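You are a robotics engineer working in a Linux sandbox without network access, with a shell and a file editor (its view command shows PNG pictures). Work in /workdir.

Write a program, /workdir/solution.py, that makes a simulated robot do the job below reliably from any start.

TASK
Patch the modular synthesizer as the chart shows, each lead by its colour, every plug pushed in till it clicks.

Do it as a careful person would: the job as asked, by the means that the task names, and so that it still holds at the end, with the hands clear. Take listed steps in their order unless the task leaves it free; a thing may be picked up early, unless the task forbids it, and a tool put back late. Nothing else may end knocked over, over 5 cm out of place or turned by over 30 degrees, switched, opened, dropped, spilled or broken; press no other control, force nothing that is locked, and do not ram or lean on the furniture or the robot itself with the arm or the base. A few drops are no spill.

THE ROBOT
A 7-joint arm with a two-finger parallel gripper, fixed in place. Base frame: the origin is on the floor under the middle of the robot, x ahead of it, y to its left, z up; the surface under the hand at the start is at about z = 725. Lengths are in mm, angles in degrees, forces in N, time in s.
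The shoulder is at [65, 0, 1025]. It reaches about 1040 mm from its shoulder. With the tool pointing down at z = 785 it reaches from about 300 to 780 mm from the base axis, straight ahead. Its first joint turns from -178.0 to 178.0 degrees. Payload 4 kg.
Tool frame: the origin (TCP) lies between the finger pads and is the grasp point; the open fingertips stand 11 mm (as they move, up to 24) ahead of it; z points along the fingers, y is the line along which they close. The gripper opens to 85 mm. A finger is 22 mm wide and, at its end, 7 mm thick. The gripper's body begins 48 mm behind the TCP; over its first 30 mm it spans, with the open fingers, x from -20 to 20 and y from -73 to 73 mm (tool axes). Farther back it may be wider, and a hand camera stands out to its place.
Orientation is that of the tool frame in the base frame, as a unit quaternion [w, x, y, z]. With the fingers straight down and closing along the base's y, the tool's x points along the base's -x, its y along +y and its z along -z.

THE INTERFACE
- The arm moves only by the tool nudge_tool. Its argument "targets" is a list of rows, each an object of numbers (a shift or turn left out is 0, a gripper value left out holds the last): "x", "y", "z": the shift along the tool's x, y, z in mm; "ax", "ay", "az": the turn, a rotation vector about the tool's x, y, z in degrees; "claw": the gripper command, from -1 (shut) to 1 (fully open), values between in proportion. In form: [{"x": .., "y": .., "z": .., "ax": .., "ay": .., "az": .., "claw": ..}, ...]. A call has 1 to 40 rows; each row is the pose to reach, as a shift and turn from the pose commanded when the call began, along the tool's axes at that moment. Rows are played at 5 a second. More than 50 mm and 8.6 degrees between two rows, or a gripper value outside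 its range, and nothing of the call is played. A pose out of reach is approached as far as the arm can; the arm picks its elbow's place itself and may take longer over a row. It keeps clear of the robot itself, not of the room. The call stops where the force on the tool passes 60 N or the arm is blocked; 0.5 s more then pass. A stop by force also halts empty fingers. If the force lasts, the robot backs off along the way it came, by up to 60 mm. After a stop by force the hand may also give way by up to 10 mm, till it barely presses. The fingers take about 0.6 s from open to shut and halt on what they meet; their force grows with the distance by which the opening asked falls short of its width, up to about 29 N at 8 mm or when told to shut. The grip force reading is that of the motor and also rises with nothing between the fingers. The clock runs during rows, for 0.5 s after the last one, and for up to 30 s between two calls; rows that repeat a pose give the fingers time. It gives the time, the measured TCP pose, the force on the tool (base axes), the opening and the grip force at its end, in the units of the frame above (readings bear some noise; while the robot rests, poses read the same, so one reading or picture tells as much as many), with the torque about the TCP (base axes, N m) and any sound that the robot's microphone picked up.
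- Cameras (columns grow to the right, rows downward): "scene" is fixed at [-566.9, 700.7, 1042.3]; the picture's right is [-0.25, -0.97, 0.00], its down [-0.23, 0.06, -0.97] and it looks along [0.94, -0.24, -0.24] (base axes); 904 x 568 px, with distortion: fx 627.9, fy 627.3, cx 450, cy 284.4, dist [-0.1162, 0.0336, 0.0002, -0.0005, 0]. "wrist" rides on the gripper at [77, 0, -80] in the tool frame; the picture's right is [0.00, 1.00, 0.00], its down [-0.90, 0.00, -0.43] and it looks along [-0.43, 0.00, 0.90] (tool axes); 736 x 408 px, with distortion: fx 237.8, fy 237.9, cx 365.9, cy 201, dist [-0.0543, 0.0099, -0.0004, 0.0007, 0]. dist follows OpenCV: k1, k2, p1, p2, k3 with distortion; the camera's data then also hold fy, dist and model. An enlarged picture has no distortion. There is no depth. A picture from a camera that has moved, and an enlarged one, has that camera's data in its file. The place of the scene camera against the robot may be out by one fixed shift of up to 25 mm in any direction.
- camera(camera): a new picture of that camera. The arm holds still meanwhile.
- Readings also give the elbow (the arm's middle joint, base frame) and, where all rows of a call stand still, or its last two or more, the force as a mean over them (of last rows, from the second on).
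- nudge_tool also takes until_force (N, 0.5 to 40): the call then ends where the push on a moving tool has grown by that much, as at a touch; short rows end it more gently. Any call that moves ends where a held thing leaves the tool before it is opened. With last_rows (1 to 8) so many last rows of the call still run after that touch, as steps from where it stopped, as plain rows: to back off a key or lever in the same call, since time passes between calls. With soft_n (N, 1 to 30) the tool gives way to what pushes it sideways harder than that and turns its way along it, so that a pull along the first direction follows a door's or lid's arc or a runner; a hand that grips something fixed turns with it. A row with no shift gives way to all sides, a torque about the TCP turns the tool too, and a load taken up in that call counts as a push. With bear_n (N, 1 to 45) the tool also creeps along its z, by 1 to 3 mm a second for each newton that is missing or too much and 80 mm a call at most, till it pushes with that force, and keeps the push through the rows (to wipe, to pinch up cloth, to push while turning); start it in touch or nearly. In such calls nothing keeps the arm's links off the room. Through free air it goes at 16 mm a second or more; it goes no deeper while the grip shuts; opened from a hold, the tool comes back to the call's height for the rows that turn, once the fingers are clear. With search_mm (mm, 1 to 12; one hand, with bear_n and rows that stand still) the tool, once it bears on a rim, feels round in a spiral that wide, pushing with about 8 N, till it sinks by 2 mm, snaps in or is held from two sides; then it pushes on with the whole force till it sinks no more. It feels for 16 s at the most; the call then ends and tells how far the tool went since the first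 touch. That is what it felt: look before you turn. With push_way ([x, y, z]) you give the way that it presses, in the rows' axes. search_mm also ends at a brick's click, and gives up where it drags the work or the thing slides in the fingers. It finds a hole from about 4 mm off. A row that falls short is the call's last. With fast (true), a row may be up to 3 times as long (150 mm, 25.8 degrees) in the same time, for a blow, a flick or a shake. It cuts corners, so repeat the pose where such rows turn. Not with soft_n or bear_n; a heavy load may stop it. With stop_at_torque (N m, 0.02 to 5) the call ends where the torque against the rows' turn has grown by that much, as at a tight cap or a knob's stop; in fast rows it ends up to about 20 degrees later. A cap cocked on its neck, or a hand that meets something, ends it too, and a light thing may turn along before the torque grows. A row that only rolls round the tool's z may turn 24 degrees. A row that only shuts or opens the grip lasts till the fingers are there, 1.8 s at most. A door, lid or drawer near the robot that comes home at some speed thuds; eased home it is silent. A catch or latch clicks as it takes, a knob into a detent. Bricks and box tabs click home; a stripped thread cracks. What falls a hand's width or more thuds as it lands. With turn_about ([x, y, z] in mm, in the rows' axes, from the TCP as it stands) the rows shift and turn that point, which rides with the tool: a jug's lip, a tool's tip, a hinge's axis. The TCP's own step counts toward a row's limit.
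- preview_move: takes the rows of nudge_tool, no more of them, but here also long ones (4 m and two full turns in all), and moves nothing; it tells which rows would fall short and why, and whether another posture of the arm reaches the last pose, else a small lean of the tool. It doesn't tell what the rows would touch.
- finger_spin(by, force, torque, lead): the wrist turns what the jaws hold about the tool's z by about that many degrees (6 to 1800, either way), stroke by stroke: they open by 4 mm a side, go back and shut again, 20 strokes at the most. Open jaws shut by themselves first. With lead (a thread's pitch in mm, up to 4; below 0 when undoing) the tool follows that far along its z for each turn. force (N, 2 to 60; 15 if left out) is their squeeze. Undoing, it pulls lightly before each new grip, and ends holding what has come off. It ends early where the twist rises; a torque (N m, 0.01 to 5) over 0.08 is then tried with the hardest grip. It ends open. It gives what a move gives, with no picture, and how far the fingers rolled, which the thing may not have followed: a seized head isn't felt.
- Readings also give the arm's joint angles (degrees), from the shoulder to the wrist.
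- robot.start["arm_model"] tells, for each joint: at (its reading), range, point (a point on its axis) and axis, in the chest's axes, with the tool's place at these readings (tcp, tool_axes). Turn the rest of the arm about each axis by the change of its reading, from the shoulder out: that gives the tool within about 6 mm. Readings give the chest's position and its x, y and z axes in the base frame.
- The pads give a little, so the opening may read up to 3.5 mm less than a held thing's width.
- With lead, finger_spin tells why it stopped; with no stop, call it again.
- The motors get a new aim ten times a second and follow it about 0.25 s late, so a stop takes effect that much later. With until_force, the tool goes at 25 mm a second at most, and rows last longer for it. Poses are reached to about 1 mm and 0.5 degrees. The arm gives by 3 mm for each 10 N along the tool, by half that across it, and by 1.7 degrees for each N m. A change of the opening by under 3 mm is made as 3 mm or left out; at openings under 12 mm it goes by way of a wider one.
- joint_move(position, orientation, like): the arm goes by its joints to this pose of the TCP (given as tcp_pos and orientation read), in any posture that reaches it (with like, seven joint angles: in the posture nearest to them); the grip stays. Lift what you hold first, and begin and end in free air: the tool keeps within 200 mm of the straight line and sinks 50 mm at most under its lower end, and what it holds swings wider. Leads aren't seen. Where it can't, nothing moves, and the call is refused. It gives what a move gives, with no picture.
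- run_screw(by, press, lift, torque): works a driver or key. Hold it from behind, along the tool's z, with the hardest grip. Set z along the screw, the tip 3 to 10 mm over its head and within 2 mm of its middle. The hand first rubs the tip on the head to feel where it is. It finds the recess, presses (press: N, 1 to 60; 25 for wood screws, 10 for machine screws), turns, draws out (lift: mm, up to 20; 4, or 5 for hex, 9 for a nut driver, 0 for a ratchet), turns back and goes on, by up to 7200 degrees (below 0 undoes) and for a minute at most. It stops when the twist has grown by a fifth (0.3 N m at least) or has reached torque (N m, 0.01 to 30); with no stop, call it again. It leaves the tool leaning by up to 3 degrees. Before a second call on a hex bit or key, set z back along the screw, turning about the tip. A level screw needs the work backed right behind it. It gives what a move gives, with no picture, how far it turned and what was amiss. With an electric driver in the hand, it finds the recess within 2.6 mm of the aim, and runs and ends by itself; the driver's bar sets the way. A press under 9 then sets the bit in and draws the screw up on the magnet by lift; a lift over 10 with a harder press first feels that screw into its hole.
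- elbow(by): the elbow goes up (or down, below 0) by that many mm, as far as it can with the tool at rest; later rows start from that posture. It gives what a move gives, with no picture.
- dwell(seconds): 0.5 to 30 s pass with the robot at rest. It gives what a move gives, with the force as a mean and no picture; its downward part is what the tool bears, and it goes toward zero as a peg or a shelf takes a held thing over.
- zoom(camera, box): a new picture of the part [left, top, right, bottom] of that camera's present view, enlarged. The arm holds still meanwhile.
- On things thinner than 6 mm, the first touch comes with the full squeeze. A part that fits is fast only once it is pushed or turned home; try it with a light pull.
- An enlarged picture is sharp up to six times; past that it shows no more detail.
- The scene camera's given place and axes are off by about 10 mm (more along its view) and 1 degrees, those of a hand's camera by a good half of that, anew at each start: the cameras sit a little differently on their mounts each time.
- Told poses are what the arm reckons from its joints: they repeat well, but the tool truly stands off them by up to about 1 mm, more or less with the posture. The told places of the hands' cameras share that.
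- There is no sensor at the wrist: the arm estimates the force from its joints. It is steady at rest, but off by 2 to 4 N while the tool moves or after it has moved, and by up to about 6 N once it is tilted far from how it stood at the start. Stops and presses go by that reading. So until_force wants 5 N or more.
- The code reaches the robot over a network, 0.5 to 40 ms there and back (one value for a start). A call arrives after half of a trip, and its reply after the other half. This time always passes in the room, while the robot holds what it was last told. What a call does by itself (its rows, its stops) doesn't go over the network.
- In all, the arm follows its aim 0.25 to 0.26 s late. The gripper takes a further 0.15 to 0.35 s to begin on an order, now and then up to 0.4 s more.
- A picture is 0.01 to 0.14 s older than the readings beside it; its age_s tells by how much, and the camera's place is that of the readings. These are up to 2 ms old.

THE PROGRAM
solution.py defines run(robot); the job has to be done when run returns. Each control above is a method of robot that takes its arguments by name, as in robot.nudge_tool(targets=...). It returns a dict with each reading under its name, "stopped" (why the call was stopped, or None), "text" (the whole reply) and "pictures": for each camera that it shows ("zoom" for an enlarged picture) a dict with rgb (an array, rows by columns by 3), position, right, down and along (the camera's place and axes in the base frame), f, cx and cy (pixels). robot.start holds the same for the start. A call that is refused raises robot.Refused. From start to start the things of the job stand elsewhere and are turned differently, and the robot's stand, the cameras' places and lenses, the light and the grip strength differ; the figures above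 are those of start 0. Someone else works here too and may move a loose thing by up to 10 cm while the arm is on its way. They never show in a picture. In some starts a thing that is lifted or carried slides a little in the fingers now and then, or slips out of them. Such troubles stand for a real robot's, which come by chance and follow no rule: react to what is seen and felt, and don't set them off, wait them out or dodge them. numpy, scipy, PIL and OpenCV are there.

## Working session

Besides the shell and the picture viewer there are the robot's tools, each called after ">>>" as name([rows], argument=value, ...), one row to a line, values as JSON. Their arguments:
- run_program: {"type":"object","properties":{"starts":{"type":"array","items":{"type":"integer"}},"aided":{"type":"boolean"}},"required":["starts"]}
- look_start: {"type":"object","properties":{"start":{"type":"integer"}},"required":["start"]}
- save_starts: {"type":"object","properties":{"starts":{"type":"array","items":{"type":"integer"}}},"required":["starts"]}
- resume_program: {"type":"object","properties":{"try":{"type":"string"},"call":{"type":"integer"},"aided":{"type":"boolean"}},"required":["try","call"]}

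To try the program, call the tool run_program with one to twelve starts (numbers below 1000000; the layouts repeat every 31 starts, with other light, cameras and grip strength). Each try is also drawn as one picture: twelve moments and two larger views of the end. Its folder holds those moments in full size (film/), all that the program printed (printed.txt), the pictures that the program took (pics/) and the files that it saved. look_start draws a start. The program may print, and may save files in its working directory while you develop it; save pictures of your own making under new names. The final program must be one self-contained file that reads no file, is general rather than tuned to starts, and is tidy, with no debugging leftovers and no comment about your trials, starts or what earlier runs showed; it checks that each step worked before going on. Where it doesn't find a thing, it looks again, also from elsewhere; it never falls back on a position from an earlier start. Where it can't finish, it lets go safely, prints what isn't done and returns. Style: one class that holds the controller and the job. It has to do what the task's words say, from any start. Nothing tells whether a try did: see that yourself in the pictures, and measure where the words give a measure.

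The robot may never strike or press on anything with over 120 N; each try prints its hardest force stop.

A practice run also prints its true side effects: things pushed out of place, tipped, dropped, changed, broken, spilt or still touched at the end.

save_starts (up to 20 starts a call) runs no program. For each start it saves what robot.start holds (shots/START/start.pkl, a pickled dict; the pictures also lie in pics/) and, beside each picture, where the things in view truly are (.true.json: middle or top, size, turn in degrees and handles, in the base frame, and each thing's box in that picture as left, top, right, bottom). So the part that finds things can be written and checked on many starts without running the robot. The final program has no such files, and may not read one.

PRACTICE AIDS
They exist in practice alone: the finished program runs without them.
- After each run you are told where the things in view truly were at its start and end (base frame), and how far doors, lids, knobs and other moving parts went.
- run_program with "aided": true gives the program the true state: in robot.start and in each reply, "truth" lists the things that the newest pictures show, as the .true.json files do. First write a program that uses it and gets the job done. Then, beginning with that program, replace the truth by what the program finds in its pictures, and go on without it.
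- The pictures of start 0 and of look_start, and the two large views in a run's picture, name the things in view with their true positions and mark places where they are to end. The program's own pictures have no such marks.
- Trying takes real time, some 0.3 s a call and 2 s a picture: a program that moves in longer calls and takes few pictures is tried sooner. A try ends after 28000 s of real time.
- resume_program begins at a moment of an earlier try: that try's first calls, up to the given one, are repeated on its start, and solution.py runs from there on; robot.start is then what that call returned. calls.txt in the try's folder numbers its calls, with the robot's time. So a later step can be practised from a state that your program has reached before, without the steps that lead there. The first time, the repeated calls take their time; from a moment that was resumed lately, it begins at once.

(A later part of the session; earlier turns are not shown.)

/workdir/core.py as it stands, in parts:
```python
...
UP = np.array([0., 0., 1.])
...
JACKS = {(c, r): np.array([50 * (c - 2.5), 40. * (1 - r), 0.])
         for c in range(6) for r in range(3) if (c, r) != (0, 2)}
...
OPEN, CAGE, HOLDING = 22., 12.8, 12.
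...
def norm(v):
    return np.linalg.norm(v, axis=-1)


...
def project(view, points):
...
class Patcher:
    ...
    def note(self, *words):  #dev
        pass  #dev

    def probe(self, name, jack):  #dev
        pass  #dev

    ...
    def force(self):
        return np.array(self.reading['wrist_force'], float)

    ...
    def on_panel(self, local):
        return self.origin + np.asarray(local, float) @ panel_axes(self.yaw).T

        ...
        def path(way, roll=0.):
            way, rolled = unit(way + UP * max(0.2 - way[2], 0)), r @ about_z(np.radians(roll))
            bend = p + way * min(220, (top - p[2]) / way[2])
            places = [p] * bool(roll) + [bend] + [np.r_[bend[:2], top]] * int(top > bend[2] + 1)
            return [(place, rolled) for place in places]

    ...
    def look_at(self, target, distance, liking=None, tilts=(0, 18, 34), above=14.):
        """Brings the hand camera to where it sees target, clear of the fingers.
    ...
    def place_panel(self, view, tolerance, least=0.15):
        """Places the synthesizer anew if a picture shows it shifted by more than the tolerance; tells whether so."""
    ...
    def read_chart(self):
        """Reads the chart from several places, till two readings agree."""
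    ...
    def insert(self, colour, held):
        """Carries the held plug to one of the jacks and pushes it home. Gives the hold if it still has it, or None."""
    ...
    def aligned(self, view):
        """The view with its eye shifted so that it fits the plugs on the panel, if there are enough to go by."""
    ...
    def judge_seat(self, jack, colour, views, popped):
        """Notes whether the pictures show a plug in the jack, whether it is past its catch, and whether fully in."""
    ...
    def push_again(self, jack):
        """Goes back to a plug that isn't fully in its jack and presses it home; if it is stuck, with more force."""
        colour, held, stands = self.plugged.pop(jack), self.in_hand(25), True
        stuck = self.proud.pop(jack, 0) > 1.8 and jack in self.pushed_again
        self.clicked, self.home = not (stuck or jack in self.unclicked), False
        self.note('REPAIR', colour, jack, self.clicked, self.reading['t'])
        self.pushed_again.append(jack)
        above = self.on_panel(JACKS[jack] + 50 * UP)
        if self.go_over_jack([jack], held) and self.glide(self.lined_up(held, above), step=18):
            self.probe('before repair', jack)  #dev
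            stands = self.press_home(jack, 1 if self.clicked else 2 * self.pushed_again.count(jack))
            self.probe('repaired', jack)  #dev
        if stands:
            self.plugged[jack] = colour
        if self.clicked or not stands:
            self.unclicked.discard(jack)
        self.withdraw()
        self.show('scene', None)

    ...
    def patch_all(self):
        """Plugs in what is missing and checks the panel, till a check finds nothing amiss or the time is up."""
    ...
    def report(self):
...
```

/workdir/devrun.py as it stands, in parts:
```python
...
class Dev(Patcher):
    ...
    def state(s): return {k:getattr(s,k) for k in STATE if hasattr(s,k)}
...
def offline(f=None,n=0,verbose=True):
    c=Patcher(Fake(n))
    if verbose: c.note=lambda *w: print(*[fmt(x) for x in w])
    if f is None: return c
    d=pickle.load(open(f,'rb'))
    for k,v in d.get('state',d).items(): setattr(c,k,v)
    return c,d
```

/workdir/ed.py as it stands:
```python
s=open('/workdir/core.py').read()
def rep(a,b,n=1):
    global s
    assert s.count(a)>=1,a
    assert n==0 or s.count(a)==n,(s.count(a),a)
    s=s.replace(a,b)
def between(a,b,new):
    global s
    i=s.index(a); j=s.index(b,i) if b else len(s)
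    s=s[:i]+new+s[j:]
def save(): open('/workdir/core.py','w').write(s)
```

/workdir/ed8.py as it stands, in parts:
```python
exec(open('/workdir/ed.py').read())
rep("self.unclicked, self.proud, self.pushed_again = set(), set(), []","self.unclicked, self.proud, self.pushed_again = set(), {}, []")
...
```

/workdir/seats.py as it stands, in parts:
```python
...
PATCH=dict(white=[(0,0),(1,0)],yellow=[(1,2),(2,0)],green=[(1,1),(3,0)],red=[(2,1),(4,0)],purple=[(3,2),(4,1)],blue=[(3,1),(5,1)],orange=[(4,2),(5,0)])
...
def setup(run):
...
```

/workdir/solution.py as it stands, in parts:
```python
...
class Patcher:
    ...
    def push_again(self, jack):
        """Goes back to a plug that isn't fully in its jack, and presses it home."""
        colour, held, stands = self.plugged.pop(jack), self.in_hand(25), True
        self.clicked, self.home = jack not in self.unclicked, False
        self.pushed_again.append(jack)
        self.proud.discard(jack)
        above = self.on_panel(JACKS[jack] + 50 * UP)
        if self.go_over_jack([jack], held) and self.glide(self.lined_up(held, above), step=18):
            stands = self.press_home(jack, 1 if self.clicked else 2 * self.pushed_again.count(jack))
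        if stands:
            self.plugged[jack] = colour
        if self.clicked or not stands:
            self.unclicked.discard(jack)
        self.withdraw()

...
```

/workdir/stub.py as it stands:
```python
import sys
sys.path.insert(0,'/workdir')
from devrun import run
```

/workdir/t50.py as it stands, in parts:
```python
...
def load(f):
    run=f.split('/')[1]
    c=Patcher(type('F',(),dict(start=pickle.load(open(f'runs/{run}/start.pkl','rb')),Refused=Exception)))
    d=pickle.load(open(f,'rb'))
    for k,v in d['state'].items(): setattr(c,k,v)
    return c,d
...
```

```bash
cd /workdir && cat > mk94.py <<'E'
from seats import *
run='runs/029_start94'
c,view,Z=setup(run)
c.place_panel(view(Z[-5]),1.5)
c.plugged={j:col for col,js in PATCH.items() for j in js}
V=[c.aligned(view(f)) for f in Z[-4:]]
for col,js in PATCH.items():
    for j in js: c.judge_seat(j,col,V,False)
print(c.origin,np.degrees(c.yaw),c.mount_error,c.proud,c.unclicked,len(c.plugged))
c.report()
st=dict(origin=c.origin,yaw=c.yaw,mount_error=c.mount_error,face=c.face,bench=c.bench,patch=PATCH,plugged=c.plugged,pushed_again=[(1,0)],opening=OPEN)
pickle.dump(st,open('state94.pkl','wb')); print(c.bench)
E
time python mk94.py; grep -n "self.bench" core.py; grep -n "def read_chart" -A32 core.py; grep -n "def find_synthesizer" -A45 core.py
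```

```text
[579.17349919 101.61457678 780.59660057] -0.17614404756652066 [ 0.0101473   1.68663433 -0.10911225 -0.00430989 -0.00866404  0.00779036] {(1, 0): np.float64(2.5)} set() 14
Not done: the plug at column 2, row 1 stands 2.5 mm out of its jack.
None
216:        self.origin = self.yaw = self.face = self.bench = None
547:        origin, yaw = self.bench or (self.origin, self.yaw)
572:        u, v, _ = np.moveaxis(self.bench_place(points), -1, 0)
577:        u, _, w = np.moveaxis(self.bench_place(points), -1, 0)
871:                    self.bench = self.bench or (self.origin, self.yaw)
1578:            trailing = self.bench_place(middles - 180 * ways)[:, 1]
1579:            cost += 1.5 * (np.maximum(-110 - self.bench_place(middles)[:, 1], 0) + np.maximum(-160 - trailing, 0))
1586:        cost[(self.clearance(body + 20 * UP).min(1) < 24) | (self.bench_place(middles)[:, 1] < -156)] = np.inf
1587:        cost += np.maximum(-160 - self.bench_place(body)[..., 1].min(1), 0)
1842:                                    if self.bench_place(traced[0][k])[1] > -172 or self.support(traced[0][k]) > 20
1874:            yield (3 * max(-135 - self.bench_place(end)[1], 0) + 2 * max(50 - self.clearance(end + 45 * UP), 0)
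1020:    def read_chart(self):
1021-        """Reads the chart from several places, till two readings agree."""
1022-        readings = []
1023-        for u, v, distance in CHART_SIGHTINGS:
1024-            foot, axes = self.chart_frame(self.chart)
1025-            middle = foot + axes @ CHART_SPOTS.mean(0)
1026-            towards = level_axes(self.yaw) @ [u, v, 1]
1027-            self.look_at(middle, distance, lambda t, r: between(t, towards), tilts=(18, 34, 45), above=17)
1028-            view = self.close_up(middle, 330)
1029-            self.show('chart', view)
1030-            leads = self.chart_leads(view)
1031-            if leads and leads in readings:
1032-                self.patch = leads
1033-                return True
1034-            readings.append(leads)
1035-        self.patch = max(filter(None, readings), key=len, default={})
1036-        return bool(self.patch)
1037-
1038-    # ---- Plugs in pictures
1039-
1040-    @staticmethod
1041-    def balanced(rgb):
1042-        """The picture without its colour cast."""
1043-        some = rgb[::6, ::6].reshape(-1, 3) + 1.
1044-        some = some[(some.mean(1) > 50) & (some.max(1) < 252)]
1045-        chroma, white = some / some.mean(1, keepdims=True), np.array([1.05, 1, 0.95])
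1046-        for tolerance in (0.25, 0.12, 0.06):
1047-            grey = np.abs(chroma / white - 1).max(1, initial=0) < tolerance
1048-            if grey.sum() > 50:
1049-                white = np.median(chroma[grey], 0)
1050-        return cv2.GaussianBlur((rgb / white / 255).astype(np.float32), (0, 0), 0.6)
1051-
1052-    def tint(self, view, colour):
877:    def find_synthesizer(self):
878-        """Seeks the panel in the scene camera's picture or, failing that, from high above; then measures it."""
879-        height = TABLE_HEIGHT + PANEL_OVER_TABLE
880-        view = self.make_view(self.ask('camera', camera='scene')['pictures']['scene'], False)
881-        for distance in (300, 420, 360):
882-            _, self.origin, self.yaw = self.search_panel(view, height + np.arange(-30, 31, 10.))
883-            self.origin[2], self.mount_error = height, np.zeros(6)
884-            self.look_at(self.origin, distance)
885-            _, self.origin, self.yaw = self.search_panel(self.picture(), height + np.arange(-10, 21, 10.))
886-            if self.calibrate():
887-                return True
888-            self.unwind()
889-            view = self.picture()
890-        return False
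891-
892-    def relief(self, view):
893-        """The fine light and dark of a picture at the panel's scale; 0 on the fingers and on coloured things."""
894-        scale, rgb = view['f'] / norm(self.origin - view['eye']), self.balanced(view['rgb'])
895-        grey = np.log(rgb.mean(2) + 0.05)
896-        detail = cv2.GaussianBlur(grey, (0, 0), 0.7 * scale) - cv2.GaussianBlur(grey, (0, 0), 4 * scale)
897-        plain = np.uint8(np.ptp(rgb, axis=2) < 0.3 * rgb.max(2) + 0.04) * self.hand_mask(view)
898-        return np.clip(detail, -0.25, 0.25) * cv2.erode(plain, disc(int(3 * scale) | 1))
899-
900-    def flat_panel(self, image, view, swing=0., margin=0):
901-        """An image as it lies on the panel, turned by swing, and round it: a pixel to the mm."""
902-        u, v, _ = panel_axes(self.yaw + swing).T
903-        return sample(image, view, sheet(self.origin, u, v, np.arange(-164. - margin, 165 + margin),
904-                                         np.arange(-62. - margin, 99 + margin)))
905-
906-    def view_panel(self):
907-        across = level_axes(self.yaw)[:, 0]
908-        self.look_at(self.origin, 330, lambda t, r: between(t, self.normal()) + 30 * np.abs(r[..., 0] @ across),
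909-                     above=20.)
910-        return self.close_up(self.on_panel([0, 15, 0]), 290)
911-
912-    def learn_face(self, views):
913-        """Keeps how the panel's face looks, so that it can be found again when plugs hide its jacks."""
914-        flats = np.array([self.flat_panel(self.relief(view), view) for view in views + [self.view_panel()]])
915-        self.face = (flats.sum(0) / np.maximum((flats != 0).sum(0), 1)).astype(np.float32)
916-
917-    def match_face(self, view):
918-        """Moves the panel's place to where a picture shows its face; gives how well it fits there."""
919-        image = self.relief(view)
920-        for margin, reach, step in ((110, 30, 1.5), (16, 3, 0.5), (110, 0.5, 0.5), (4, 0.6, 0.2)):
921-            fits = []
922-            for swing in np.radians(np.arange(-reach, reach + 0.1, step)):
real	0m13.363s
user	0m13.009s
sys	0m0.836s
```

```bash
cd /workdir && cat >> exp.py <<'E'

def stuck(c):
    c.bench=(c.origin,c.yaw)
    c.read_chart(); c.note('patch',c.patch==pickle.load(open('/workdir/state94.pkl','rb'))['patch'],c.patch)
    pickle.dump(c.state(),open('d/after_chart.pkl','wb'))
    c.patch_all(); c.report()
    c.look_at(c.origin,430,tilts=(0,18))
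    for j in list(c.plugged): c.probe('end',j)
E
head -1 exp.py; grep -q "import pickle" exp.py || sed -i '1i import pickle' exp.py
echo '{"start":94,"call":1259,"state":"/workdir/state94.pkl","first":"/workdir/shots/94/start.pkl","f":"stuck"}' > resume.json
python -c "import exp, devrun; print('ok')"; grep -n "self.probe" core.py; grep -n "def push(" -A32 core.py; cp stub.py solution.py
```

```text
from devrun import *
ok
2088:                    self.probe('grip', jack)  #dev
2121:                self.probe('entered', jack)  #dev
2125:                self.probe('pressed', jack)  #dev
2243:            self.probe('before repair', jack)  #dev
2245:            self.probe('repaired', jack)  #dev
2048:    def push(self, held, jack, most):
2049-        """Pushes the plug on, twisting it to and fro, till it is firm after its click, or slides, or won't give.
2050-
2051-        Tells whether it clicked or stood firm against the push.
2052-        """
2053-        n, hole, hardest = self.normal(), self.on_panel(JACKS[jack]), 0
2054-        along = self.aim[1][:, 2]
2055-        onward = -n + 0.4 * (along - n * (along @ n))
2056-        for shift in [-n * (self.tip_place(held, jack)[2] + DETENT) + 3.5 * onward] + [2.5 * onward] * 6:
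2057-            p, r = self.aim[0] + shift, self.aim[1]
2058-            twists, clicked = [turn(np.radians(angle) * n) for angle in (5, -5, 0)], self.clicked
2059-            self.move(*[(hole + twist @ (p - hole), twist @ r) for twist in twists], step=3, swing=5, settle=1)
2060-            self.note('push', self.tip_place(held, jack), self.force() @ panel_axes(self.yaw), self.reading.get('heard'))
2061-            hardest, depth = max(hardest, self.force() @ n), -self.tip_place(held, jack)[2]
2062-            self.home = clicked and self.force() @ n > 10 and depth < SEATED + 1.5
2063-            if self.home or hardest > most or depth > SEATED + 1:
2064-                break
2065-        self.move(self.pose(), step=3)
2066-        return self.clicked or hardest > 12
2067-
2068-    def press_home(self, jack, grips=4):
2069-        """Grips a plug that stands in its jack afresh, by its barrel or behind that, and pushes till it is home.
2070-
2071-        Tells whether a plug does stand there.
2072-        """
2073-        for angle, behind, most in ((20, 0, 24), (8, 11, 32), (25, -2, 26), (8, 13, 38))[:grips]:
2074-            if self.home:
2075-                break
2076-            self.fingers(OPEN)
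2077-            middle, way = self.in_hand(30)
2078-            swing = turn([0, np.radians(angle - 30), 0])
2079-            held = [0, 0, 20] + swing @ (middle + behind * way - [0, 0, 20]), swing @ way
2080-            astride = self.lined_up(held, self.on_panel(JACKS[jack] - DETENT * UP))
```

>>> resume_program(try="029_start94", call=1259, aided=true)

```text
start 94: the program ran to its end; ended at 1972 s after 117 calls; force stops 0; side effects: none; picture: runs/031_start94/film.png
truly, at the start (base frame, mm): patch lead middle [543.0, 415.0, 729.0]; patch plug middle [472.0, 321.0, 731.0], turned 149.0 degrees; patch plug middle [507.0, 315.0, 731.0], turned 145.0 degrees; patch lead middle [638.0, 436.0, 728.0]; patch plug middle [660.0, 325.0, 731.0], turned 43.0 degrees; patch plug middle [695.0, 339.0, 731.0], turned 83.0 degrees; patch lead middle [533.0, -215.0, 728.0]; patch plug middle [518.0, -103.0, 731.0], turned 146.0 degrees; patch plug middle [556.0, -104.0, 731.0], turned 154.0 degrees; patch lead middle [401.0, 299.0, 728.0]; patch plug middle [429.0, 190.0, 731.0], turned 179.0 degrees; patch plug middle [464.0, 205.0, 731.0], turned -170.0 degrees; patch lead middle [596.0, -228.0, 728.0]; patch plug middle [619.0, -117.0, 731.0], turned 11.0 degrees; patch plug middle [654.0, -131.0, 731.0], turned 3.0 degrees; patch lead middle [562.0, 449.0, 729.0]
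truly, at the end (base frame, mm): patch lead middle [551.0, 184.0, 801.0]; patch plug middle [614.0, 227.0, 804.0], turned 8.0 degrees; patch plug middle [613.0, 177.0, 808.0], turned 143.0 degrees; patch lead middle [511.0, 110.0, 845.0]; patch plug middle [614.0, 127.0, 804.0], turned -3.0 degrees; patch plug middle [539.0, 177.0, 777.0], turned 66.0 degrees; patch lead middle [644.0, 143.0, 825.0]; patch plug middle [613.0, 77.0, 804.0], turned 92.0 degrees; patch plug middle [576.0, 177.0, 790.0], turned -76.0 degrees; patch lead middle [603.0, 122.0, 816.0]; patch plug middle [576.0, 127.0, 790.0], turned 137.0 degrees; patch plug middle [613.0, 27.0, 804.0], turned -14.0 degrees; patch lead middle [502.0, 3.0, 825.0]; patch plug middle [576.0, 27.0, 790.0], turned -79.0 degrees; patch plug middle [538.0, 77.0, 777.0], turned -78.0 degrees; patch lead middle [494.0, 30.0, 830.0]
Not done: the plug at column 2, row 1 stands 3.5 mm out of its jack.
t 1972 real 379 cpu 14 calls 1376
```

```bash
cd /workdir; cat runs/031_start94/log.txt | cut -c1-200; ls runs/031_start94/d | head -50
```

```text
1259    rehearsal failed 30 0 [30 13 21 80 -2 76 -10]
1259    rehearsal failed 32 0 [30 13 21 80 -2 76 -10]
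1259    rehearsal failed 26 0 [30 13 21 80 -2 76 -10]
1259    rehearsal failed 42 0 [30 13 21 80 -2 76 -10]
1259    rehearsal failed 20 0 [30 13 21 80 -2 76 -10]
1259    rehearsal failed 24 0 [30 13 21 80 -2 76 -10]
1259    rehearsal failed 32 0 [30 13 21 80 -2 76 -10]
1259    rehearsal failed 21 0 [30 13 21 80 -2 76 -10]
1259    rehearsal failed 25 0 [30 13 21 80 -2 76 -10]
1259    rehearsal failed 42 0 [30 13 21 80 -2 76 -10]
1259 UNWIND [30 13 21 80 -2 76 -10]
1260    move ended None 840.33 [-0.8 1.8 -0.7] [30 12 21 72 -2 86 -11]
1267 went [9 8 0 117 10 13 9] [16 8 9 117 2 13 17] 1842.30
1268 chart [21.2 147.9] [0.7 60.7] [0.03 0.04 0.05 0.06]
1268 chart leads {'white': [(0, 0), (1, 0)], 'green': [(1, 1), (3, 0)], 'yellow': [(1, 2), (2, 0)], 'red': [(2, 1), (4, 0)], 'blue': [(3, 1), (5, 1)], 'purple': [(3, 2), (4, 1)], 'orange': [(4, 2), (5
1270 went [5 4 -0 117 -0 17 22] [11 4 6 118 -3 16 24] 1843.80
1271 chart [21.0 147.6] [0.7 60.3] [0.04 0.04 0.04 0.05]
1271 chart leads {'white': [(0, 0), (1, 0)], 'green': [(1, 1), (3, 0)], 'yellow': [(1, 2), (2, 0)], 'red': [(2, 1), (4, 0)], 'blue': [(3, 1), (5, 1)], 'purple': [(3, 2), (4, 1)], 'orange': [(4, 2), (5
1271 patch True {'white': [(0, 0), (1, 0)], 'green': [(1, 1), (3, 0)], 'yellow': [(1, 2), (2, 0)], 'red': [(2, 1), (4, 0)], 'blue': [(3, 1), (5, 1)], 'purple': [(3, 2), (4, 1)], 'orange': [(4, 2), (5,
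1275 went [22 2 0 121 15 36 -32] [23 1 2 121 14 36 -31] 1846.70
1276 FOLLOW 0.62 0.15 [-0.12 -0.10 0.00] 0.00
1278 went [14 20 -0 101 4 48 -17] [16 20 2 101 3 48 -16] 1849.90
1281 went [37 36 -0 82 29 73 -10] [37 36 1 82 28 73 -10] 1852.40
1286 went [23 10 -0 132 75 14 87] [16 10 -7 132 78 15 84] 1858.30
1297 went [-15 25 -0 101 -35 56 -2] [-12 26 3 101 -37 57 -1] 1868.50
1298 seat (0 0) white 0.54 0.00 0.00 False True
1298 bare (0 0) False
1298 seat (1 0) white 0.53 2.75 0.20 False True
1298 bare (1 0) False
1298 seat (1 1) green 0.53 0.00 0.00 False True
1298 bare (1 1) False
1298 seat (3 0) green 0.69 0.00 0.00 False True
1298 bare (3 0) False
1298 seat (1 2) yellow 0.65 0.00 0.00 False True
1298 bare (1 2) False
1298 seat (2 0) yellow 0.61 0.00 0.00 False True
1298 bare (2 0) False
1298 seat (2 1) red 0.75 0.00 0.00 False True
1298 bare (2 1) False
1298 seat (4 0) red 0.71 0.00 0.00 False True
1298 bare (4 0) False
1298 seat (3 1) blue 0.63 0.00 0.00 False True
1298 bare (3 1) False
1298 seat (5 1) blue 0.64 0.00 0.00 False True
1298 bare (5 1) False
1298 seat (3 2) purple 0.63 0.00 0.00 False True
1298 bare (3 2) False
1298 seat (4 1) purple 0.64 0.00 0.00 False True
1298 bare (4 1) False
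1298 seat (4 2) orange 0.61 0.00 0.00 False True
1298 bare (4 2) False
1298 seat (5 0) orange 0.73 0.00 0.00 False True
1298 bare (5 0) False
1298 REPAIR white (1 0) False 1868.50
1300 carry (1 0) [0.00 0.42 0.91] 38.57 [20 43 5 67 -5 75 -15]
1305 regripped in jack 20 0 11.60
1306 push [-0.4 0.3 -7.5] [0.4 -0.5 9.2] None
1307 push [-0.4 0.3 -7.7] [0.7 -2.0 11.7] None
1308 push [-0.6 0.3 -8.3] [2.7 -2.1 16.4] None
1309 push [-0.5 0.4 -9.1] [2.7 -2.3 19.3] None
1310 push [-0.4 0.4 -9.3] [2.2 -2.4 21.4] None
1311 push [-0.4 0.1 -10.6] [2.5 -3.2 26.8] None
1315 regripped in jack 8 11 7.20
1316 push [-1.1 0.3 -7.2] [-1.7 -0.8 8.5] None
1317 push [-1.1 0.5 -7.4] [-1.6 -0.3 12.0] None
1318 push [-1.3 0.6 -7.9] [-0.5 -2.5 16.8] None
1319 push [-1.3 0.7 -7.9] [1.0 -2.1 20.6] None
1320 push [-1.4 1.0 -7.9] [1.8 -1.3 25.0] None
1321 push [-1.6 1.2 -8.0] [3.3 -2.5 30.2] None
1322 push [-1.4 1.9 -8.0] [1.7 -3.8 33.5] None
1326 regripped in jack 25 -2 12.00
1327 push [-0.4 -0.2 -7.5] [0.5 -3.0 9.2] None
1328 push [-0.4 -0.2 -8.1] [-0.4 -0.9 10.5] None
1329 push [-0.5 -0.2 -8.8] [1.0 -1.7 13.6] None
1330 push [-0.5 -0.3 -9.0] [2.0 -3.2 19.7] None
1331 push [-0.4 -0.1 -9.1] [2.2 -1.7 22.7] None
1332 push [-0.3 -0.2 -9.2] [4.4 -3.5 27.1] None
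1336 regripped in jack 8 13 6.80
1337 push [-0.7 0.1 -7.5] [-1.4 -1.5 8.1] None
1338 push [-0.8 0.8 -7.6] [0.4 -1.7 11.4] None
1339 push [-1.2 1.2 -7.8] [-0.1 -1.7 16.5] None
1340 push [-1.5 1.6 -7.9] [0.7 -1.7 20.2] None
1341 push [-1.8 2.0 -8.0] [1.9 -3.7 23.6] None
1342 push [-2.1 2.7 -8.1] [2.8 -3.9 29.3] None
1343 push [-2.2 3.3 -8.6] [0.4 -5.0 32.6] None
1351 went [22 2 0 121 15 36 -32] [32 1 10 122 14 36 -32] 1948.10
1352 FOLLOW 0.61 0.15 [-0.03 -0.23 0.00] 0.00
1354 went [14 20 -0 101 4 48 -17] [22 20 10 101 -2 48 -12] 1950.40
1357 went [37 36 -0 82 29 73 -10] [42 36 9 82 24 72 -6] 1952.80
1362 went [23 10 -0 132 75 14 87] [23 10 0 133 77 14 85] 1958.60
1373 went [-15 25 -0 101 -35 56 -2] [-5 26 13 101 -41 60 3] 1968.60
1374 seat (0 0) white 0.55 0.00 0.00 False True
1374 bare (0 0) False
1374 seat (1 0) white 0.52 3.50 0.16 False True
1374 bare (1 0) False
1374 seat (1 1) green 0.55 0.00 0.00 False True
1374 bare (1 1) False
1374 seat (3 0) green 0.69 0.00 0.00 False True
1374 bare (3 0) False
1374 seat (1 2) yellow 0.69 0.00 0.00 False True
1374 bare (1 2) False
1374 seat (2 0) yellow 0.66 0.00 0.00 False True
1374 bare (2 0) False
1374 seat (2 1) red 0.75 0.00 0.00 False True
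1374 bare (2 1) False
1374 seat (4 0) red 0.71 0.00 0.00 False True
1374 bare (4 0) False
1374 seat (3 1) blue 0.66 0.00 0.00 False True
1374 bare (3 1) False
1374 seat (5 1) blue 0.65 0.00 0.00 False True
1374 bare (5 1) False
1374 seat (3 2) purple 0.64 0.00 0.00 False True
1374 bare (3 2) False
1374 seat (4 1) purple 0.62 0.00 0.00 False True
1374 bare (4 1) False
1374 seat (4 2) orange 0.63 0.00 0.00 False True
1374 bare (4 2) False
1374 seat (5 0) orange 0.72 0.00 0.00 False True
1374 bare (5 0) False
1376 went [14 13 0 79 3 76 -15] [22 13 10 80 0 76 -13] 1971.80
1268_chart.jpg
1268_chart.pkl
1271_chart.jpg
1271_chart.pkl
1276_follow.jpg
1276_follow.pkl
1279_inspect.jpg
1279_inspect.pkl
1282_inspect.jpg
1282_inspect.pkl
1287_inspect.jpg
1287_inspect.pkl
1298_inspect.jpg
1298_inspect.pkl
1349_scene.jpg
1349_scene.pkl
1352_follow.jpg
1352_follow.pkl
1355_inspect.jpg
1355_inspect.pkl
1358_inspect.jpg
1358_inspect.pkl
1363_inspect.jpg
1363_inspect.pkl
1374_inspect.jpg
1374_inspect.pkl
after_chart.pkl
```

View /workdir/runs/031_start94/film.png

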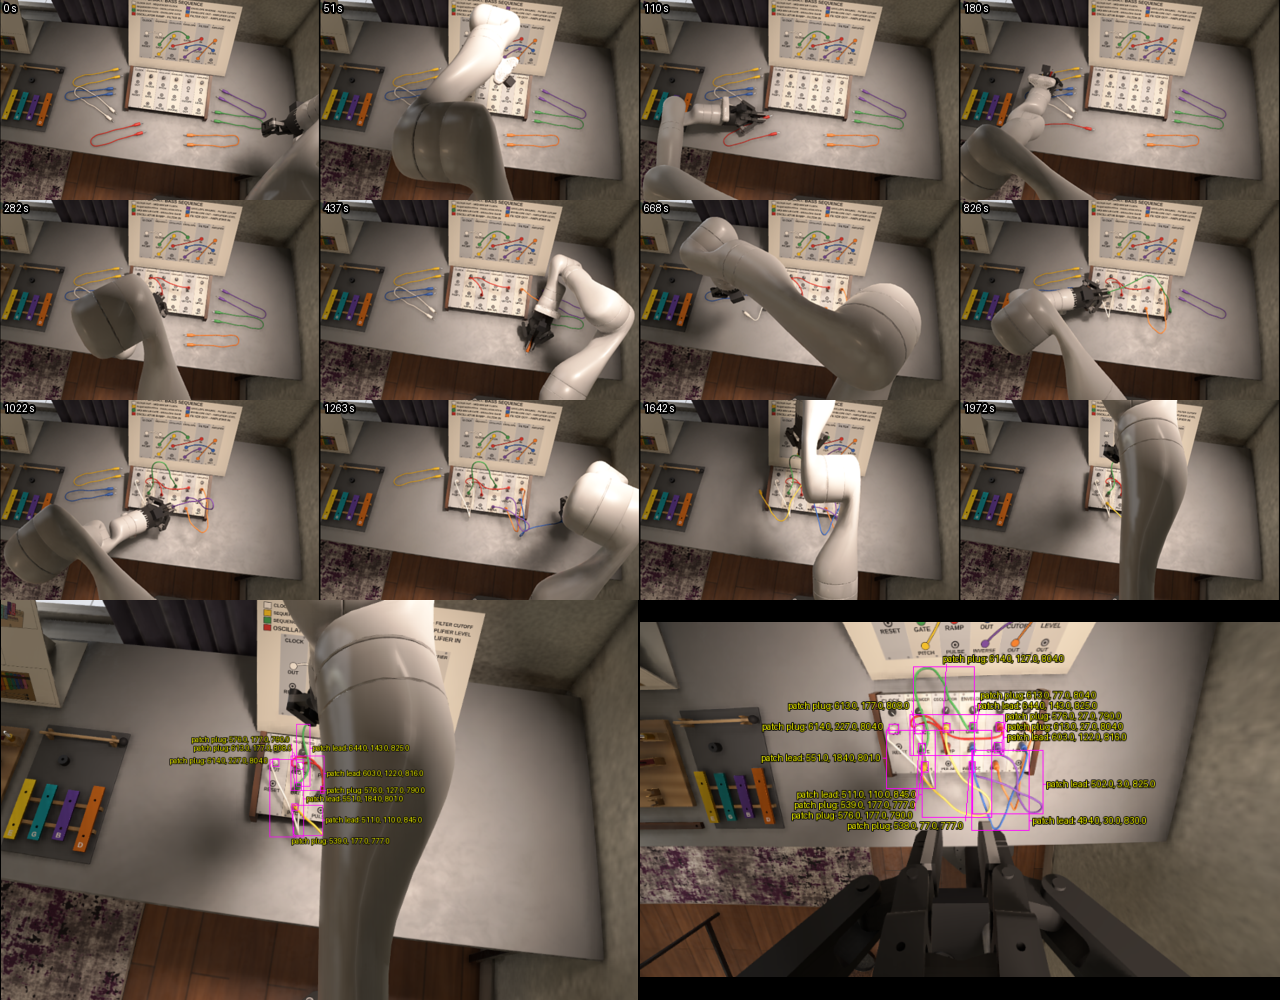

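```bash
cd /workdir && cp core.py core_v14.py && python - <<'E'
exec(open('/workdir/ed.py').read())
rep('''"""Goes back to a plug that isn't fully in its jack and presses it home; if it is stuck, with more force."""''','''"""Goes back to a plug that isn't fully in its jack, and presses it home."""''')
rep('''        stuck = self.proud.pop(jack, 0) > 1.8 and jack in self.pushed_again
        self.clicked, self.home = not (stuck or jack in self.unclicked), False
''','''        self.clicked, self.home = jack not in self.unclicked, False
        self.proud.pop(jack, None)
''')
save()
E
python build.py final_v15.py; cp core.py core_v15.py; cp final_v15.py solution.py; diff final_v13.py final_v15.py
python - <<'E'
import sys; sys.path.insert(0,'/workdir')
from devrun import *
ims=[]
for n in (1279,1282,1287,1298,1355,1358,1363,1374):
    c,d=offline('/workdir/runs/031_start94/d/%d_inspect.pkl'%n,94,False); v=d['view']
    x,y=project(v,c.on_panel(JACKS[(1,0)]+8*UP)).astype(int); s=int(v['f']/norm(v['eye']-c.origin)*55)
    im=cv2.copyMakeBorder(v['rgb'][:,:,::-1],s,s,s,s,0)[y:y+2*s,x:x+2*s]
    ims.append(cv2.resize(im,(400,400),interpolation=cv2.INTER_CUBIC))
cv2.imwrite('/workdir/v/a.jpg',np.vstack([np.hstack(ims[:4]),np.hstack(ims[4:])]))
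E
grep -n "def enter" -A62 core.py; grep -n "def withdraw" -A32 core.py; sed -n 1,60p core.py | grep -n "TIP\|SEATED\|DETENT\|BARREL\|NUT"
```

```text
UNDEFINED in swings {'product'}
UNDEFINED in aligned {'product'}
UNDEFINED in judge_seat {'product'}
UNDEFINED in run {'error'}
undefined attrs set() unused set()
lines 2243 long 0
220c220
<         self.unclicked, self.proud, self.pushed_again = set(), set(), []
---
>         self.unclicked, self.proud, self.pushed_again = set(), {}, []
2140c2140
<             self.proud.add(jack)
---
>             self.proud[jack] = heights[by_height.argmax()]
2145c2145
<         self.popped, self.unsure, self.proud = False, False, set()
---
>         self.popped, self.unsure, self.proud = False, False, {}
2157a2158
>         self.proud.pop(jack, None)
2159d2159
<         self.proud.discard(jack)
2182c2182
<             doubtful = [jack for jack in sorted(self.unclicked | self.proud)
---
>             doubtful = [jack for jack in sorted({*self.unclicked, *self.proud})
2236a2237,2238
>         faults += [f'the plug at column {column + 1}, row {row + 1} stands {height:.1f} mm out of its jack'
>                    for (column, row), height in self.proud.items()]
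2004:    def enter(self, colour, jack, held):
2005-        """Sets the held plug's pin into the jack and pushes. Tells whether it is in, and gives the hold."""
2006-        n, hole = self.normal(), self.on_panel(JACKS[jack])
2007-        aim = np.zeros(3)
2008-        if not self.glide(self.lined_up(held, hole + 50 * n), step=18):
2009-            return False, held
2010-        self.move(self.lined_up(held, hole + 12 * n), step=5, settle=1, until_force=12)
2011-        for count, (lengthwise, sideways) in enumerate(((1.5, 0), (-3, 0), (1.5, 1.5), (0, -3), (0, 0))):
2012-            if not self.holds():
2013-                break
2014-            held, view = self.look_at_held(colour, held)
2015-            if not self.fit_for_jack(held) or (held[2] < 0.45 and count >= 2):
2016-                break
2017-            seen, self.aim = self.hole_in(view, jack), self.pose()
2018-            if seen is not None and not aim.any():
2019-                aim = (seen - hole) * max(0.7, 1 - 0.6 / norm(seen - hole))
2020-            place = self.tip_place(held, jack) - aim @ panel_axes(self.yaw)
2021-            if norm(place[:2]) > 0.7 or place[2] > 16:
2022-                self.move(self.lined_up(held, hole + aim + 8 * n), step=4, settle=1, until_force=12)
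2023-            self.note('above', self.tip_place(held, jack), seen is not None, aim @ panel_axes(self.yaw), self.force() @ panel_axes(self.yaw))
2024-            if self.tip_place(held, jack)[2] > 16:
2025-                break
2026-            self.move(self.lined_up(held, hole + aim - 9 * n), step=2.5, settle=1, until_force=8)
2027-            self.note('touch', self.tip_place(held, jack), self.force() @ panel_axes(self.yaw), self.reading.get('heard'))
2028-            firm = self.tip_place(held, jack)[2] < -3 and self.push(held, jack, 20)
2029-            if self.clicked:
2030-                return True, held
2031-            held, view = self.look_at_held(colour, held)
2032-            height = self.tip_place(held, jack)[2]
2033-            self.note('stands', firm, height)
2034-            if firm and (height < -5.5 or held[2] < 0.45):
2035-                return True, held
2036-            seen = self.hole_in(view, jack)
2037-            p, r = self.pose()
2038-            tip = p + r @ (held[0] + TIP * held[1])
2039-            if seen is not None and held[2] > 0.45 and abs(height) < 5.5:
2040-                miss = self.onto_panel(view, tip - view['eye']) - seen
2041-                aim = tip - height * n - hole - miss
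2042-                self.note('missed by', miss @ panel_axes(self.yaw))
2043-            else:
2044-                aim = aim + lengthwise * np.cross(n, r[:, 1]) + sideways * r[:, 1]
2045-            self.move((p + (10 - min(height, 0)) * n, r), step=5, settle=1)
2046-        return False, held
2047-
2048-    def push(self, held, jack, most):
2049-        """Pushes the plug on, twisting it to and fro, till it is firm after its click, or slides, or won't give.
2050-
2051-        Tells whether it clicked or stood firm against the push.
2052-        """
2053-        n, hole, hardest = self.normal(), self.on_panel(JACKS[jack]), 0
2054-        along = self.aim[1][:, 2]
2055-        onward = -n + 0.4 * (along - n * (along @ n))
2056-        for shift in [-n * (self.tip_place(held, jack)[2] + DETENT) + 3.5 * onward] + [2.5 * onward] * 6:
2057-            p, r = self.aim[0] + shift, self.aim[1]
2058-            twists, clicked = [turn(np.radians(angle) * n) for angle in (5, -5, 0)], self.clicked
2059-            self.move(*[(hole + twist @ (p - hole), twist @ r) for twist in twists], step=3, swing=5, settle=1)
2060-            self.note('push', self.tip_place(held, jack), self.force() @ panel_axes(self.yaw), self.reading.get('heard'))
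2061-            hardest, depth = max(hardest, self.force() @ n), -self.tip_place(held, jack)[2]
2062-            self.home = clicked and self.force() @ n > 10 and depth < SEATED + 1.5
2063-            if self.home or hardest > most or depth > SEATED + 1:
2064-                break
2065-        self.move(self.pose(), step=3)
2066-        return self.clicked or hardest > 12
689:    def withdraw(self):
690-        """Opens the fingers and draws the hand up from among the cables; if one of them holds it, by another way."""
691-        if not self.among_cables:
692-            return
693-        if abs(self.reading['opening'] - OPEN) > 3:
694-            self.fingers(OPEN)
695-        self.shift(30 * unit(0.3 * UP - self.aim[1][:, 2]))
696-        for paths in self.ways_out():
697-            for path in paths:
698-                self.trail, self.snags = [], 0
699-                p, r = (np.array(part) for part in zip(self.aim, *self.rows(self.aim, path)))
700-                room = self.room(p, r, OPEN)
701-                if room.min() > min(room[0] - 1, 5) and self.travel(path):
702-                    self.among_cables = False
703-                    return
704-                snagged = self.snags
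705-                self.retrace()
706-                if snagged:
707-                    break
708-        self.note('NO WAY OUT')
709-        self.among_cables, self.shaken, self.snags = False, True, 0
710-        p, r = self.aim
711-        self.move((p + UP * max(CLEAR_HEIGHT - self.table_place(p)[2], 0), r), step=10, until_force=25)
712-
713-    def unwind(self):
714-        """Brings the empty hand high up and the arm into an easy posture."""
715-        self.note('UNWIND', self.joints())
716-        self.shift(UP * np.clip(330 - self.table_place(self.aim[0])[2], 0, 250))
717-        heading = unit((self.origin - self.shoulder) * [1, 1, 0])
718-        for side in (1, -1):
719-            p = self.shoulder * [1, 1, 0] + 430 * heading + UP * (self.on_table([0, 0, 400])[2])
720-            r = frame(-UP, side * np.cross(UP, heading))
721-            q, cost = self.postures(p[None], r[None])
35:TIP = 26.
36:SEATED, DETENT = 14., 7.5
37:BARREL = np.array([(12, 4.5), (10, 6), (-11, 6), (-12, 5.2)])
38:PIN = np.array([(TIP, 0.8), (TIP - 2, 1.75)])
43:CURVES = ((BARREL, (-50, -35, -20, -10, 10, 20, 35, 50), FRONT), (BARREL, (120, 138, -120, -138), REAR),
```

View /workdir/v/a.jpg

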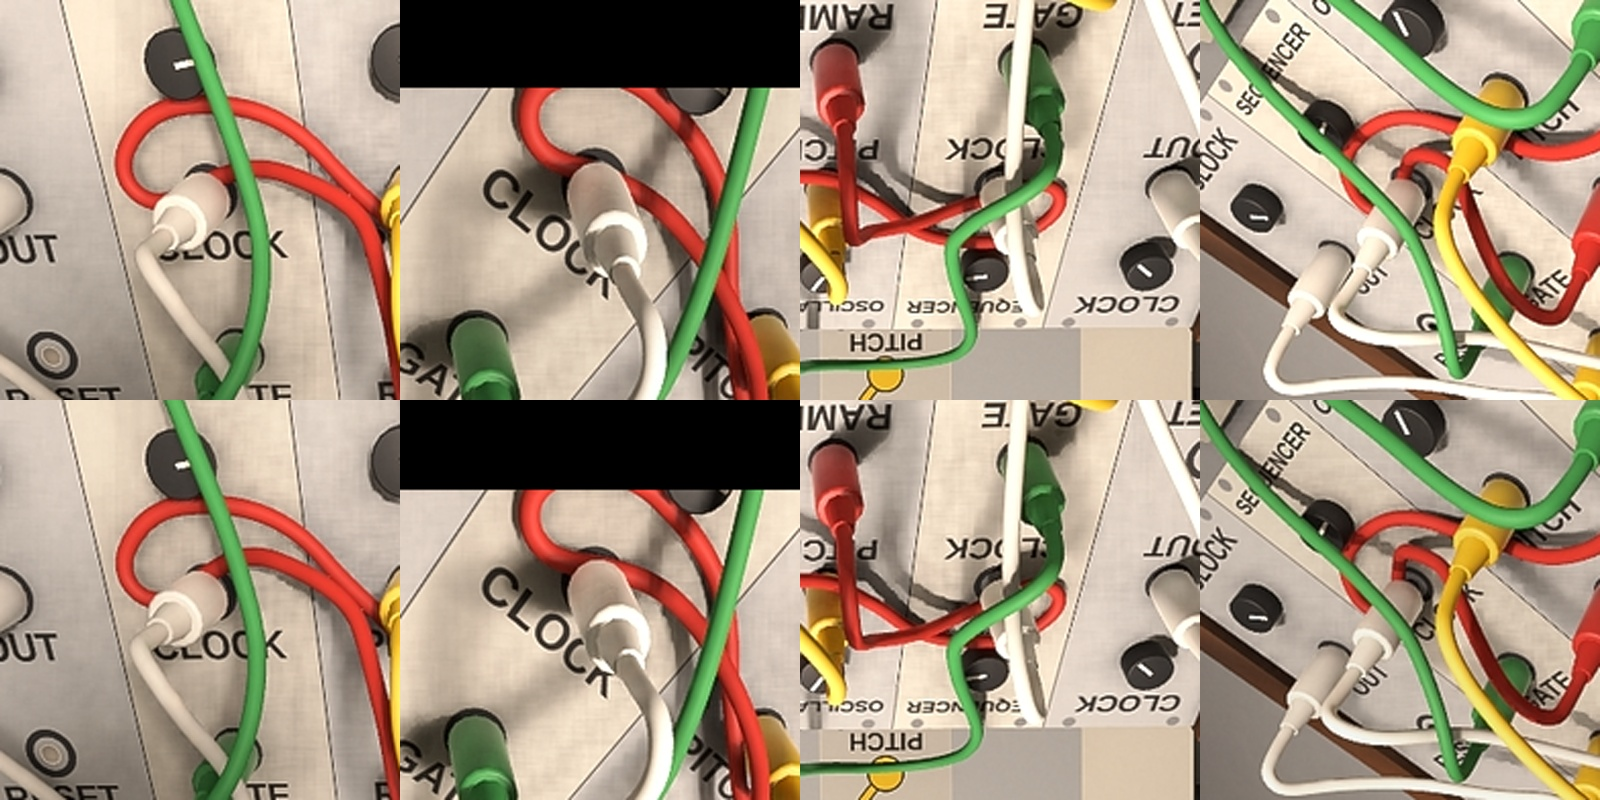

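```bash
cd /workdir && for f in look_at_held in_hand holds shift lined_up fingers glide move fit_for_jack has_shifted way_to_jack; do awk "/    def $f\\(/{p=1;print;next} p&&/^    (def|@|#)/{exit} p" core.py; done; awk '/    def plug_in\(/{p=1;print;next} p&&/^    (def|@|#)/{exit} p' core.py;  awk '/    def push_again\(/{p=1;print;next} p&&/^    (def|@|#)/{exit} p' core.py; awk '/    def press_home\(/{p=1;print;next} p&&/^    (def|@|#)/{exit} p' core.py; grep -n "MISHAPS" -A6 core.py | head -30
```

```text
    def look_at_held(self, colour, held):
        """The hold as a picture shows it (the plug's middle and way, and how well it shows), and the picture."""
        p, r = self.pose()
        view = self.close_up(p + r @ (held[0] + 3 * held[1]), 58)
        middle, way, match = self.fit_held(view, colour, p + r @ held[0], r @ held[1], r[:, 1])
        now = r.T @ (middle - p), r.T @ way, match
        self.note('held', match, 'tip', now[0] + TIP * now[1], 'angle', np.degrees(np.arctan2(now[1][0], now[1][2])), np.degrees(now[1][1]), 'was', held[0] + TIP * held[1], np.degrees(np.arctan2(held[1][0], held[1][2])))
        self.show('held_' + colour, view, [(match, middle, way)])
        return now, view

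    def in_hand(angle):
        """Middle and way of a plug in the tool's axes, when the fingers meet it at this angle from behind.

        The fingertips' lower corner stands 5 mm beyond the plug's axis, so just clear of a table.
        """
        sin, cos = np.sin(np.radians(angle)), np.cos(np.radians(angle))
        way = np.array([sin, 0, cos])
        side = 1 if angle <= 90 else -1
        return [-11 * side, 0, 24] + 5 * np.array([cos, 0, -sin]) + (11.5 * side - 5 * cos / sin) * way, way

    def holds(self):
        """Whether the fingers are shut on a plug's barrel."""
        return 9 < self.reading['opening'] < 13.5

    def shift(self, by):
        return self.glide((self.aim[0] + by, self.aim[1]), step=18)

    def lined_up(self, held, target):
        """The pose that stands the held plug square to the panel with its tip at target."""
        n = self.normal()
        return self.holding(held, target + TIP * n, frame(-n, np.cross(self.aim[1][:, 1], -n)))

    def fingers(self, opening):
        self.opening = max(opening, HOLDING)
        self.command('nudge_tool', targets=[{'claw': float(np.clip(opening / 42.5 - 1, -1, 1))}])
        return self.reading['opening']

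    def glide(self, *poses, step=40.):
        """Goes through the poses: among plugged cables slowly, and not past a place that holds the hand back twice."""
        if not (self.among_cables and self.plugged):
            through = self.move(*poses, step=step, settle=1)
            self.shaken |= not through
            return through
        rows, k, stops = [self.aim] + self.rows(self.aim, poses, 10, 7.5), 0, []
        while not self.move(*rows[k + 1:], settle=1, until_force=8):
            stop = self.pose()
            snagged = len(stops) > 4 or any(self.off(before) < 18 for before in stops)
            stops.append(stop)
            k = max(k + int(np.argmin([self.off(row) for row in rows[k:]])) - 2, 0)
            self.note('HELD BACK', snagged, self.table_place(stop[0]), k, len(rows), self.reading['opening'], str(self.reading['stopped'])[:60])
            self.move(rows[k], step=10, settle=1, until_force=14)
            if snagged:
                self.show('snag', self.picture())
                self.show('scene', None)
                self.trail += rows[:k + 1]
                self.snags, self.shaken = self.snags + 1, True
                if self.tether is not None and norm(stop[0] - self.tether) > norm(rows[k][0] - self.tether) + 5:
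                    self.slack = min(self.slack, norm(rows[k][0] - self.tether))
                return False
        self.trail += rows
        return True

    def move(self, *poses, step=40., swing=8., settle=0, **options):
        """Goes through the poses; tells whether the arm got to the last without being stopped."""
        path = self.rows(self.aim, poses, step, swing) + [poses[-1]] * settle
        for i in range(0, len(path), 21):
            part = path[i:i + 21]
            targets, self.aim = self.relative(part), part[-1]
            self.command('nudge_tool', targets=targets, **options)
            if self.reading['stopped'] or self.off(self.aim) > 30:
                self.note('   move ended', str(self.reading['stopped'])[:90], self.off(self.aim), self.force(), self.joints())
                self.aim = self.pose()
                return False
        return True

    def fit_for_jack(self, held):
        """Whether the plug stands far enough and straight enough out of the fingers to be plugged in."""
        middle, way = held[:2]
        straight = between(way, UP) < 52 and way[0] > 0 and abs(way[1]) < 0.17
        return self.holds() and straight and middle[2] + TIP * way[2] > 37

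    def has_shifted(self, view):
        """Checks the synthesizer's place in a picture taken in passing, and corrects it if it is far off."""
        fit = np.sum(self.flat_panel(self.relief(view), view) * self.face) / np.sum(self.face ** 2)
        self.note('face', fit)
        shifted = fit < 0.22 and self.place_panel(view, 5, max(0.15, 2 * fit))
        self.shaken |= shifted
        return shifted

    def way_to_jack(self, start, near, seating):
        above = seating['p'] + 95 * self.normal(), seating['r']
        return self.route(start, near, above, seating['q'], HOLDING)

    def plug_in(self, colour):
        """Makes one attempt to put a loose plug of the colour into a jack that the chart gives it."""
        twin = [jack for jack in self.patch[colour] if jack in self.plugged]
        self.tether, self.slack = self.on_panel(JACKS[twin[0]] + 35 * UP) if twin else None, TETHER
        self.note('=====', colour, self.missing(colour), self.reading['t'])
        held = self.pick_up(colour)
        self.unlifted = 0 if held else self.unlifted + 1
        for regrips in range(4):
            held = held and self.insert(colour, held)
            if held is None or self.reading['opening'] < 1:
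                break
            if regrips == 3 or self.misses >= 2:
                self.lay_down(colour, held)
                break
            held = self.regrip(colour, held)
        self.tether, self.misses, self.uneven = None, 0, []
        self.withdraw()
        self.show('scene', None)

    def push_again(self, jack):
        """Goes back to a plug that isn't fully in its jack, and presses it home."""
        colour, held, stands = self.plugged.pop(jack), self.in_hand(25), True
        self.clicked, self.home = jack not in self.unclicked, False
        self.proud.pop(jack, None)
        self.note('REPAIR', colour, jack, self.clicked, self.reading['t'])
        self.pushed_again.append(jack)
        above = self.on_panel(JACKS[jack] + 50 * UP)
        if self.go_over_jack([jack], held) and self.glide(self.lined_up(held, above), step=18):
            self.probe('before repair', jack)  #dev
            stands = self.press_home(jack, 1 if self.clicked else 2 * self.pushed_again.count(jack))
            self.probe('repaired', jack)  #dev
        if stands:
            self.plugged[jack] = colour
        if self.clicked or not stands:
            self.unclicked.discard(jack)
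        self.withdraw()
        self.show('scene', None)

    def press_home(self, jack, grips=4):
        """Grips a plug that stands in its jack afresh, by its barrel or behind that, and pushes till it is home.

        Tells whether a plug does stand there.
        """
        for angle, behind, most in ((20, 0, 24), (8, 11, 32), (25, -2, 26), (8, 13, 38))[:grips]:
            if self.home:
                break
            self.fingers(OPEN)
            middle, way = self.in_hand(30)
            swing = turn([0, np.radians(angle - 30), 0])
            held = [0, 0, 20] + swing @ (middle + behind * way - [0, 0, 20]), swing @ way
            astride = self.lined_up(held, self.on_panel(JACKS[jack] - DETENT * UP))
            if self.move(astride, step=5, settle=1, until_force=16):
                opening = self.fingers(0)
                self.note('regripped in jack', angle, behind, opening)
                if behind == 0 and opening < 9 and not self.clicked:
                    return False
                if 3.5 < opening < 13.5:
                    self.push(held, jack, most)
                    self.probe('grip', jack)  #dev
        return True

60:MISHAPS = {'thud': 'something fell', 'pop': 'a plug came out of its jack', 'left the tool': 'the fingers lost a lead',
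61-           'blocked': 'the arm was blocked', 'passed its limit': 'the hand was stopped by force'}
62-
63-
64-def unit(v):
65-    v = np.asarray(v, float)
66-    return v / np.maximum(np.linalg.norm(v, axis=-1, keepdims=True), 1e-9)
--
245:        for words, mishap in MISHAPS.items():
246-            if words in f'{heard} {reply.get("stopped")}':
247-                print(f'At {self.reading["t"]:.0f} s {mishap}.')
248-        return reply
249-
250-    def command(self, control, **arguments):
251-        """Calls a control that moves the robot, and keeps its readings."""
```

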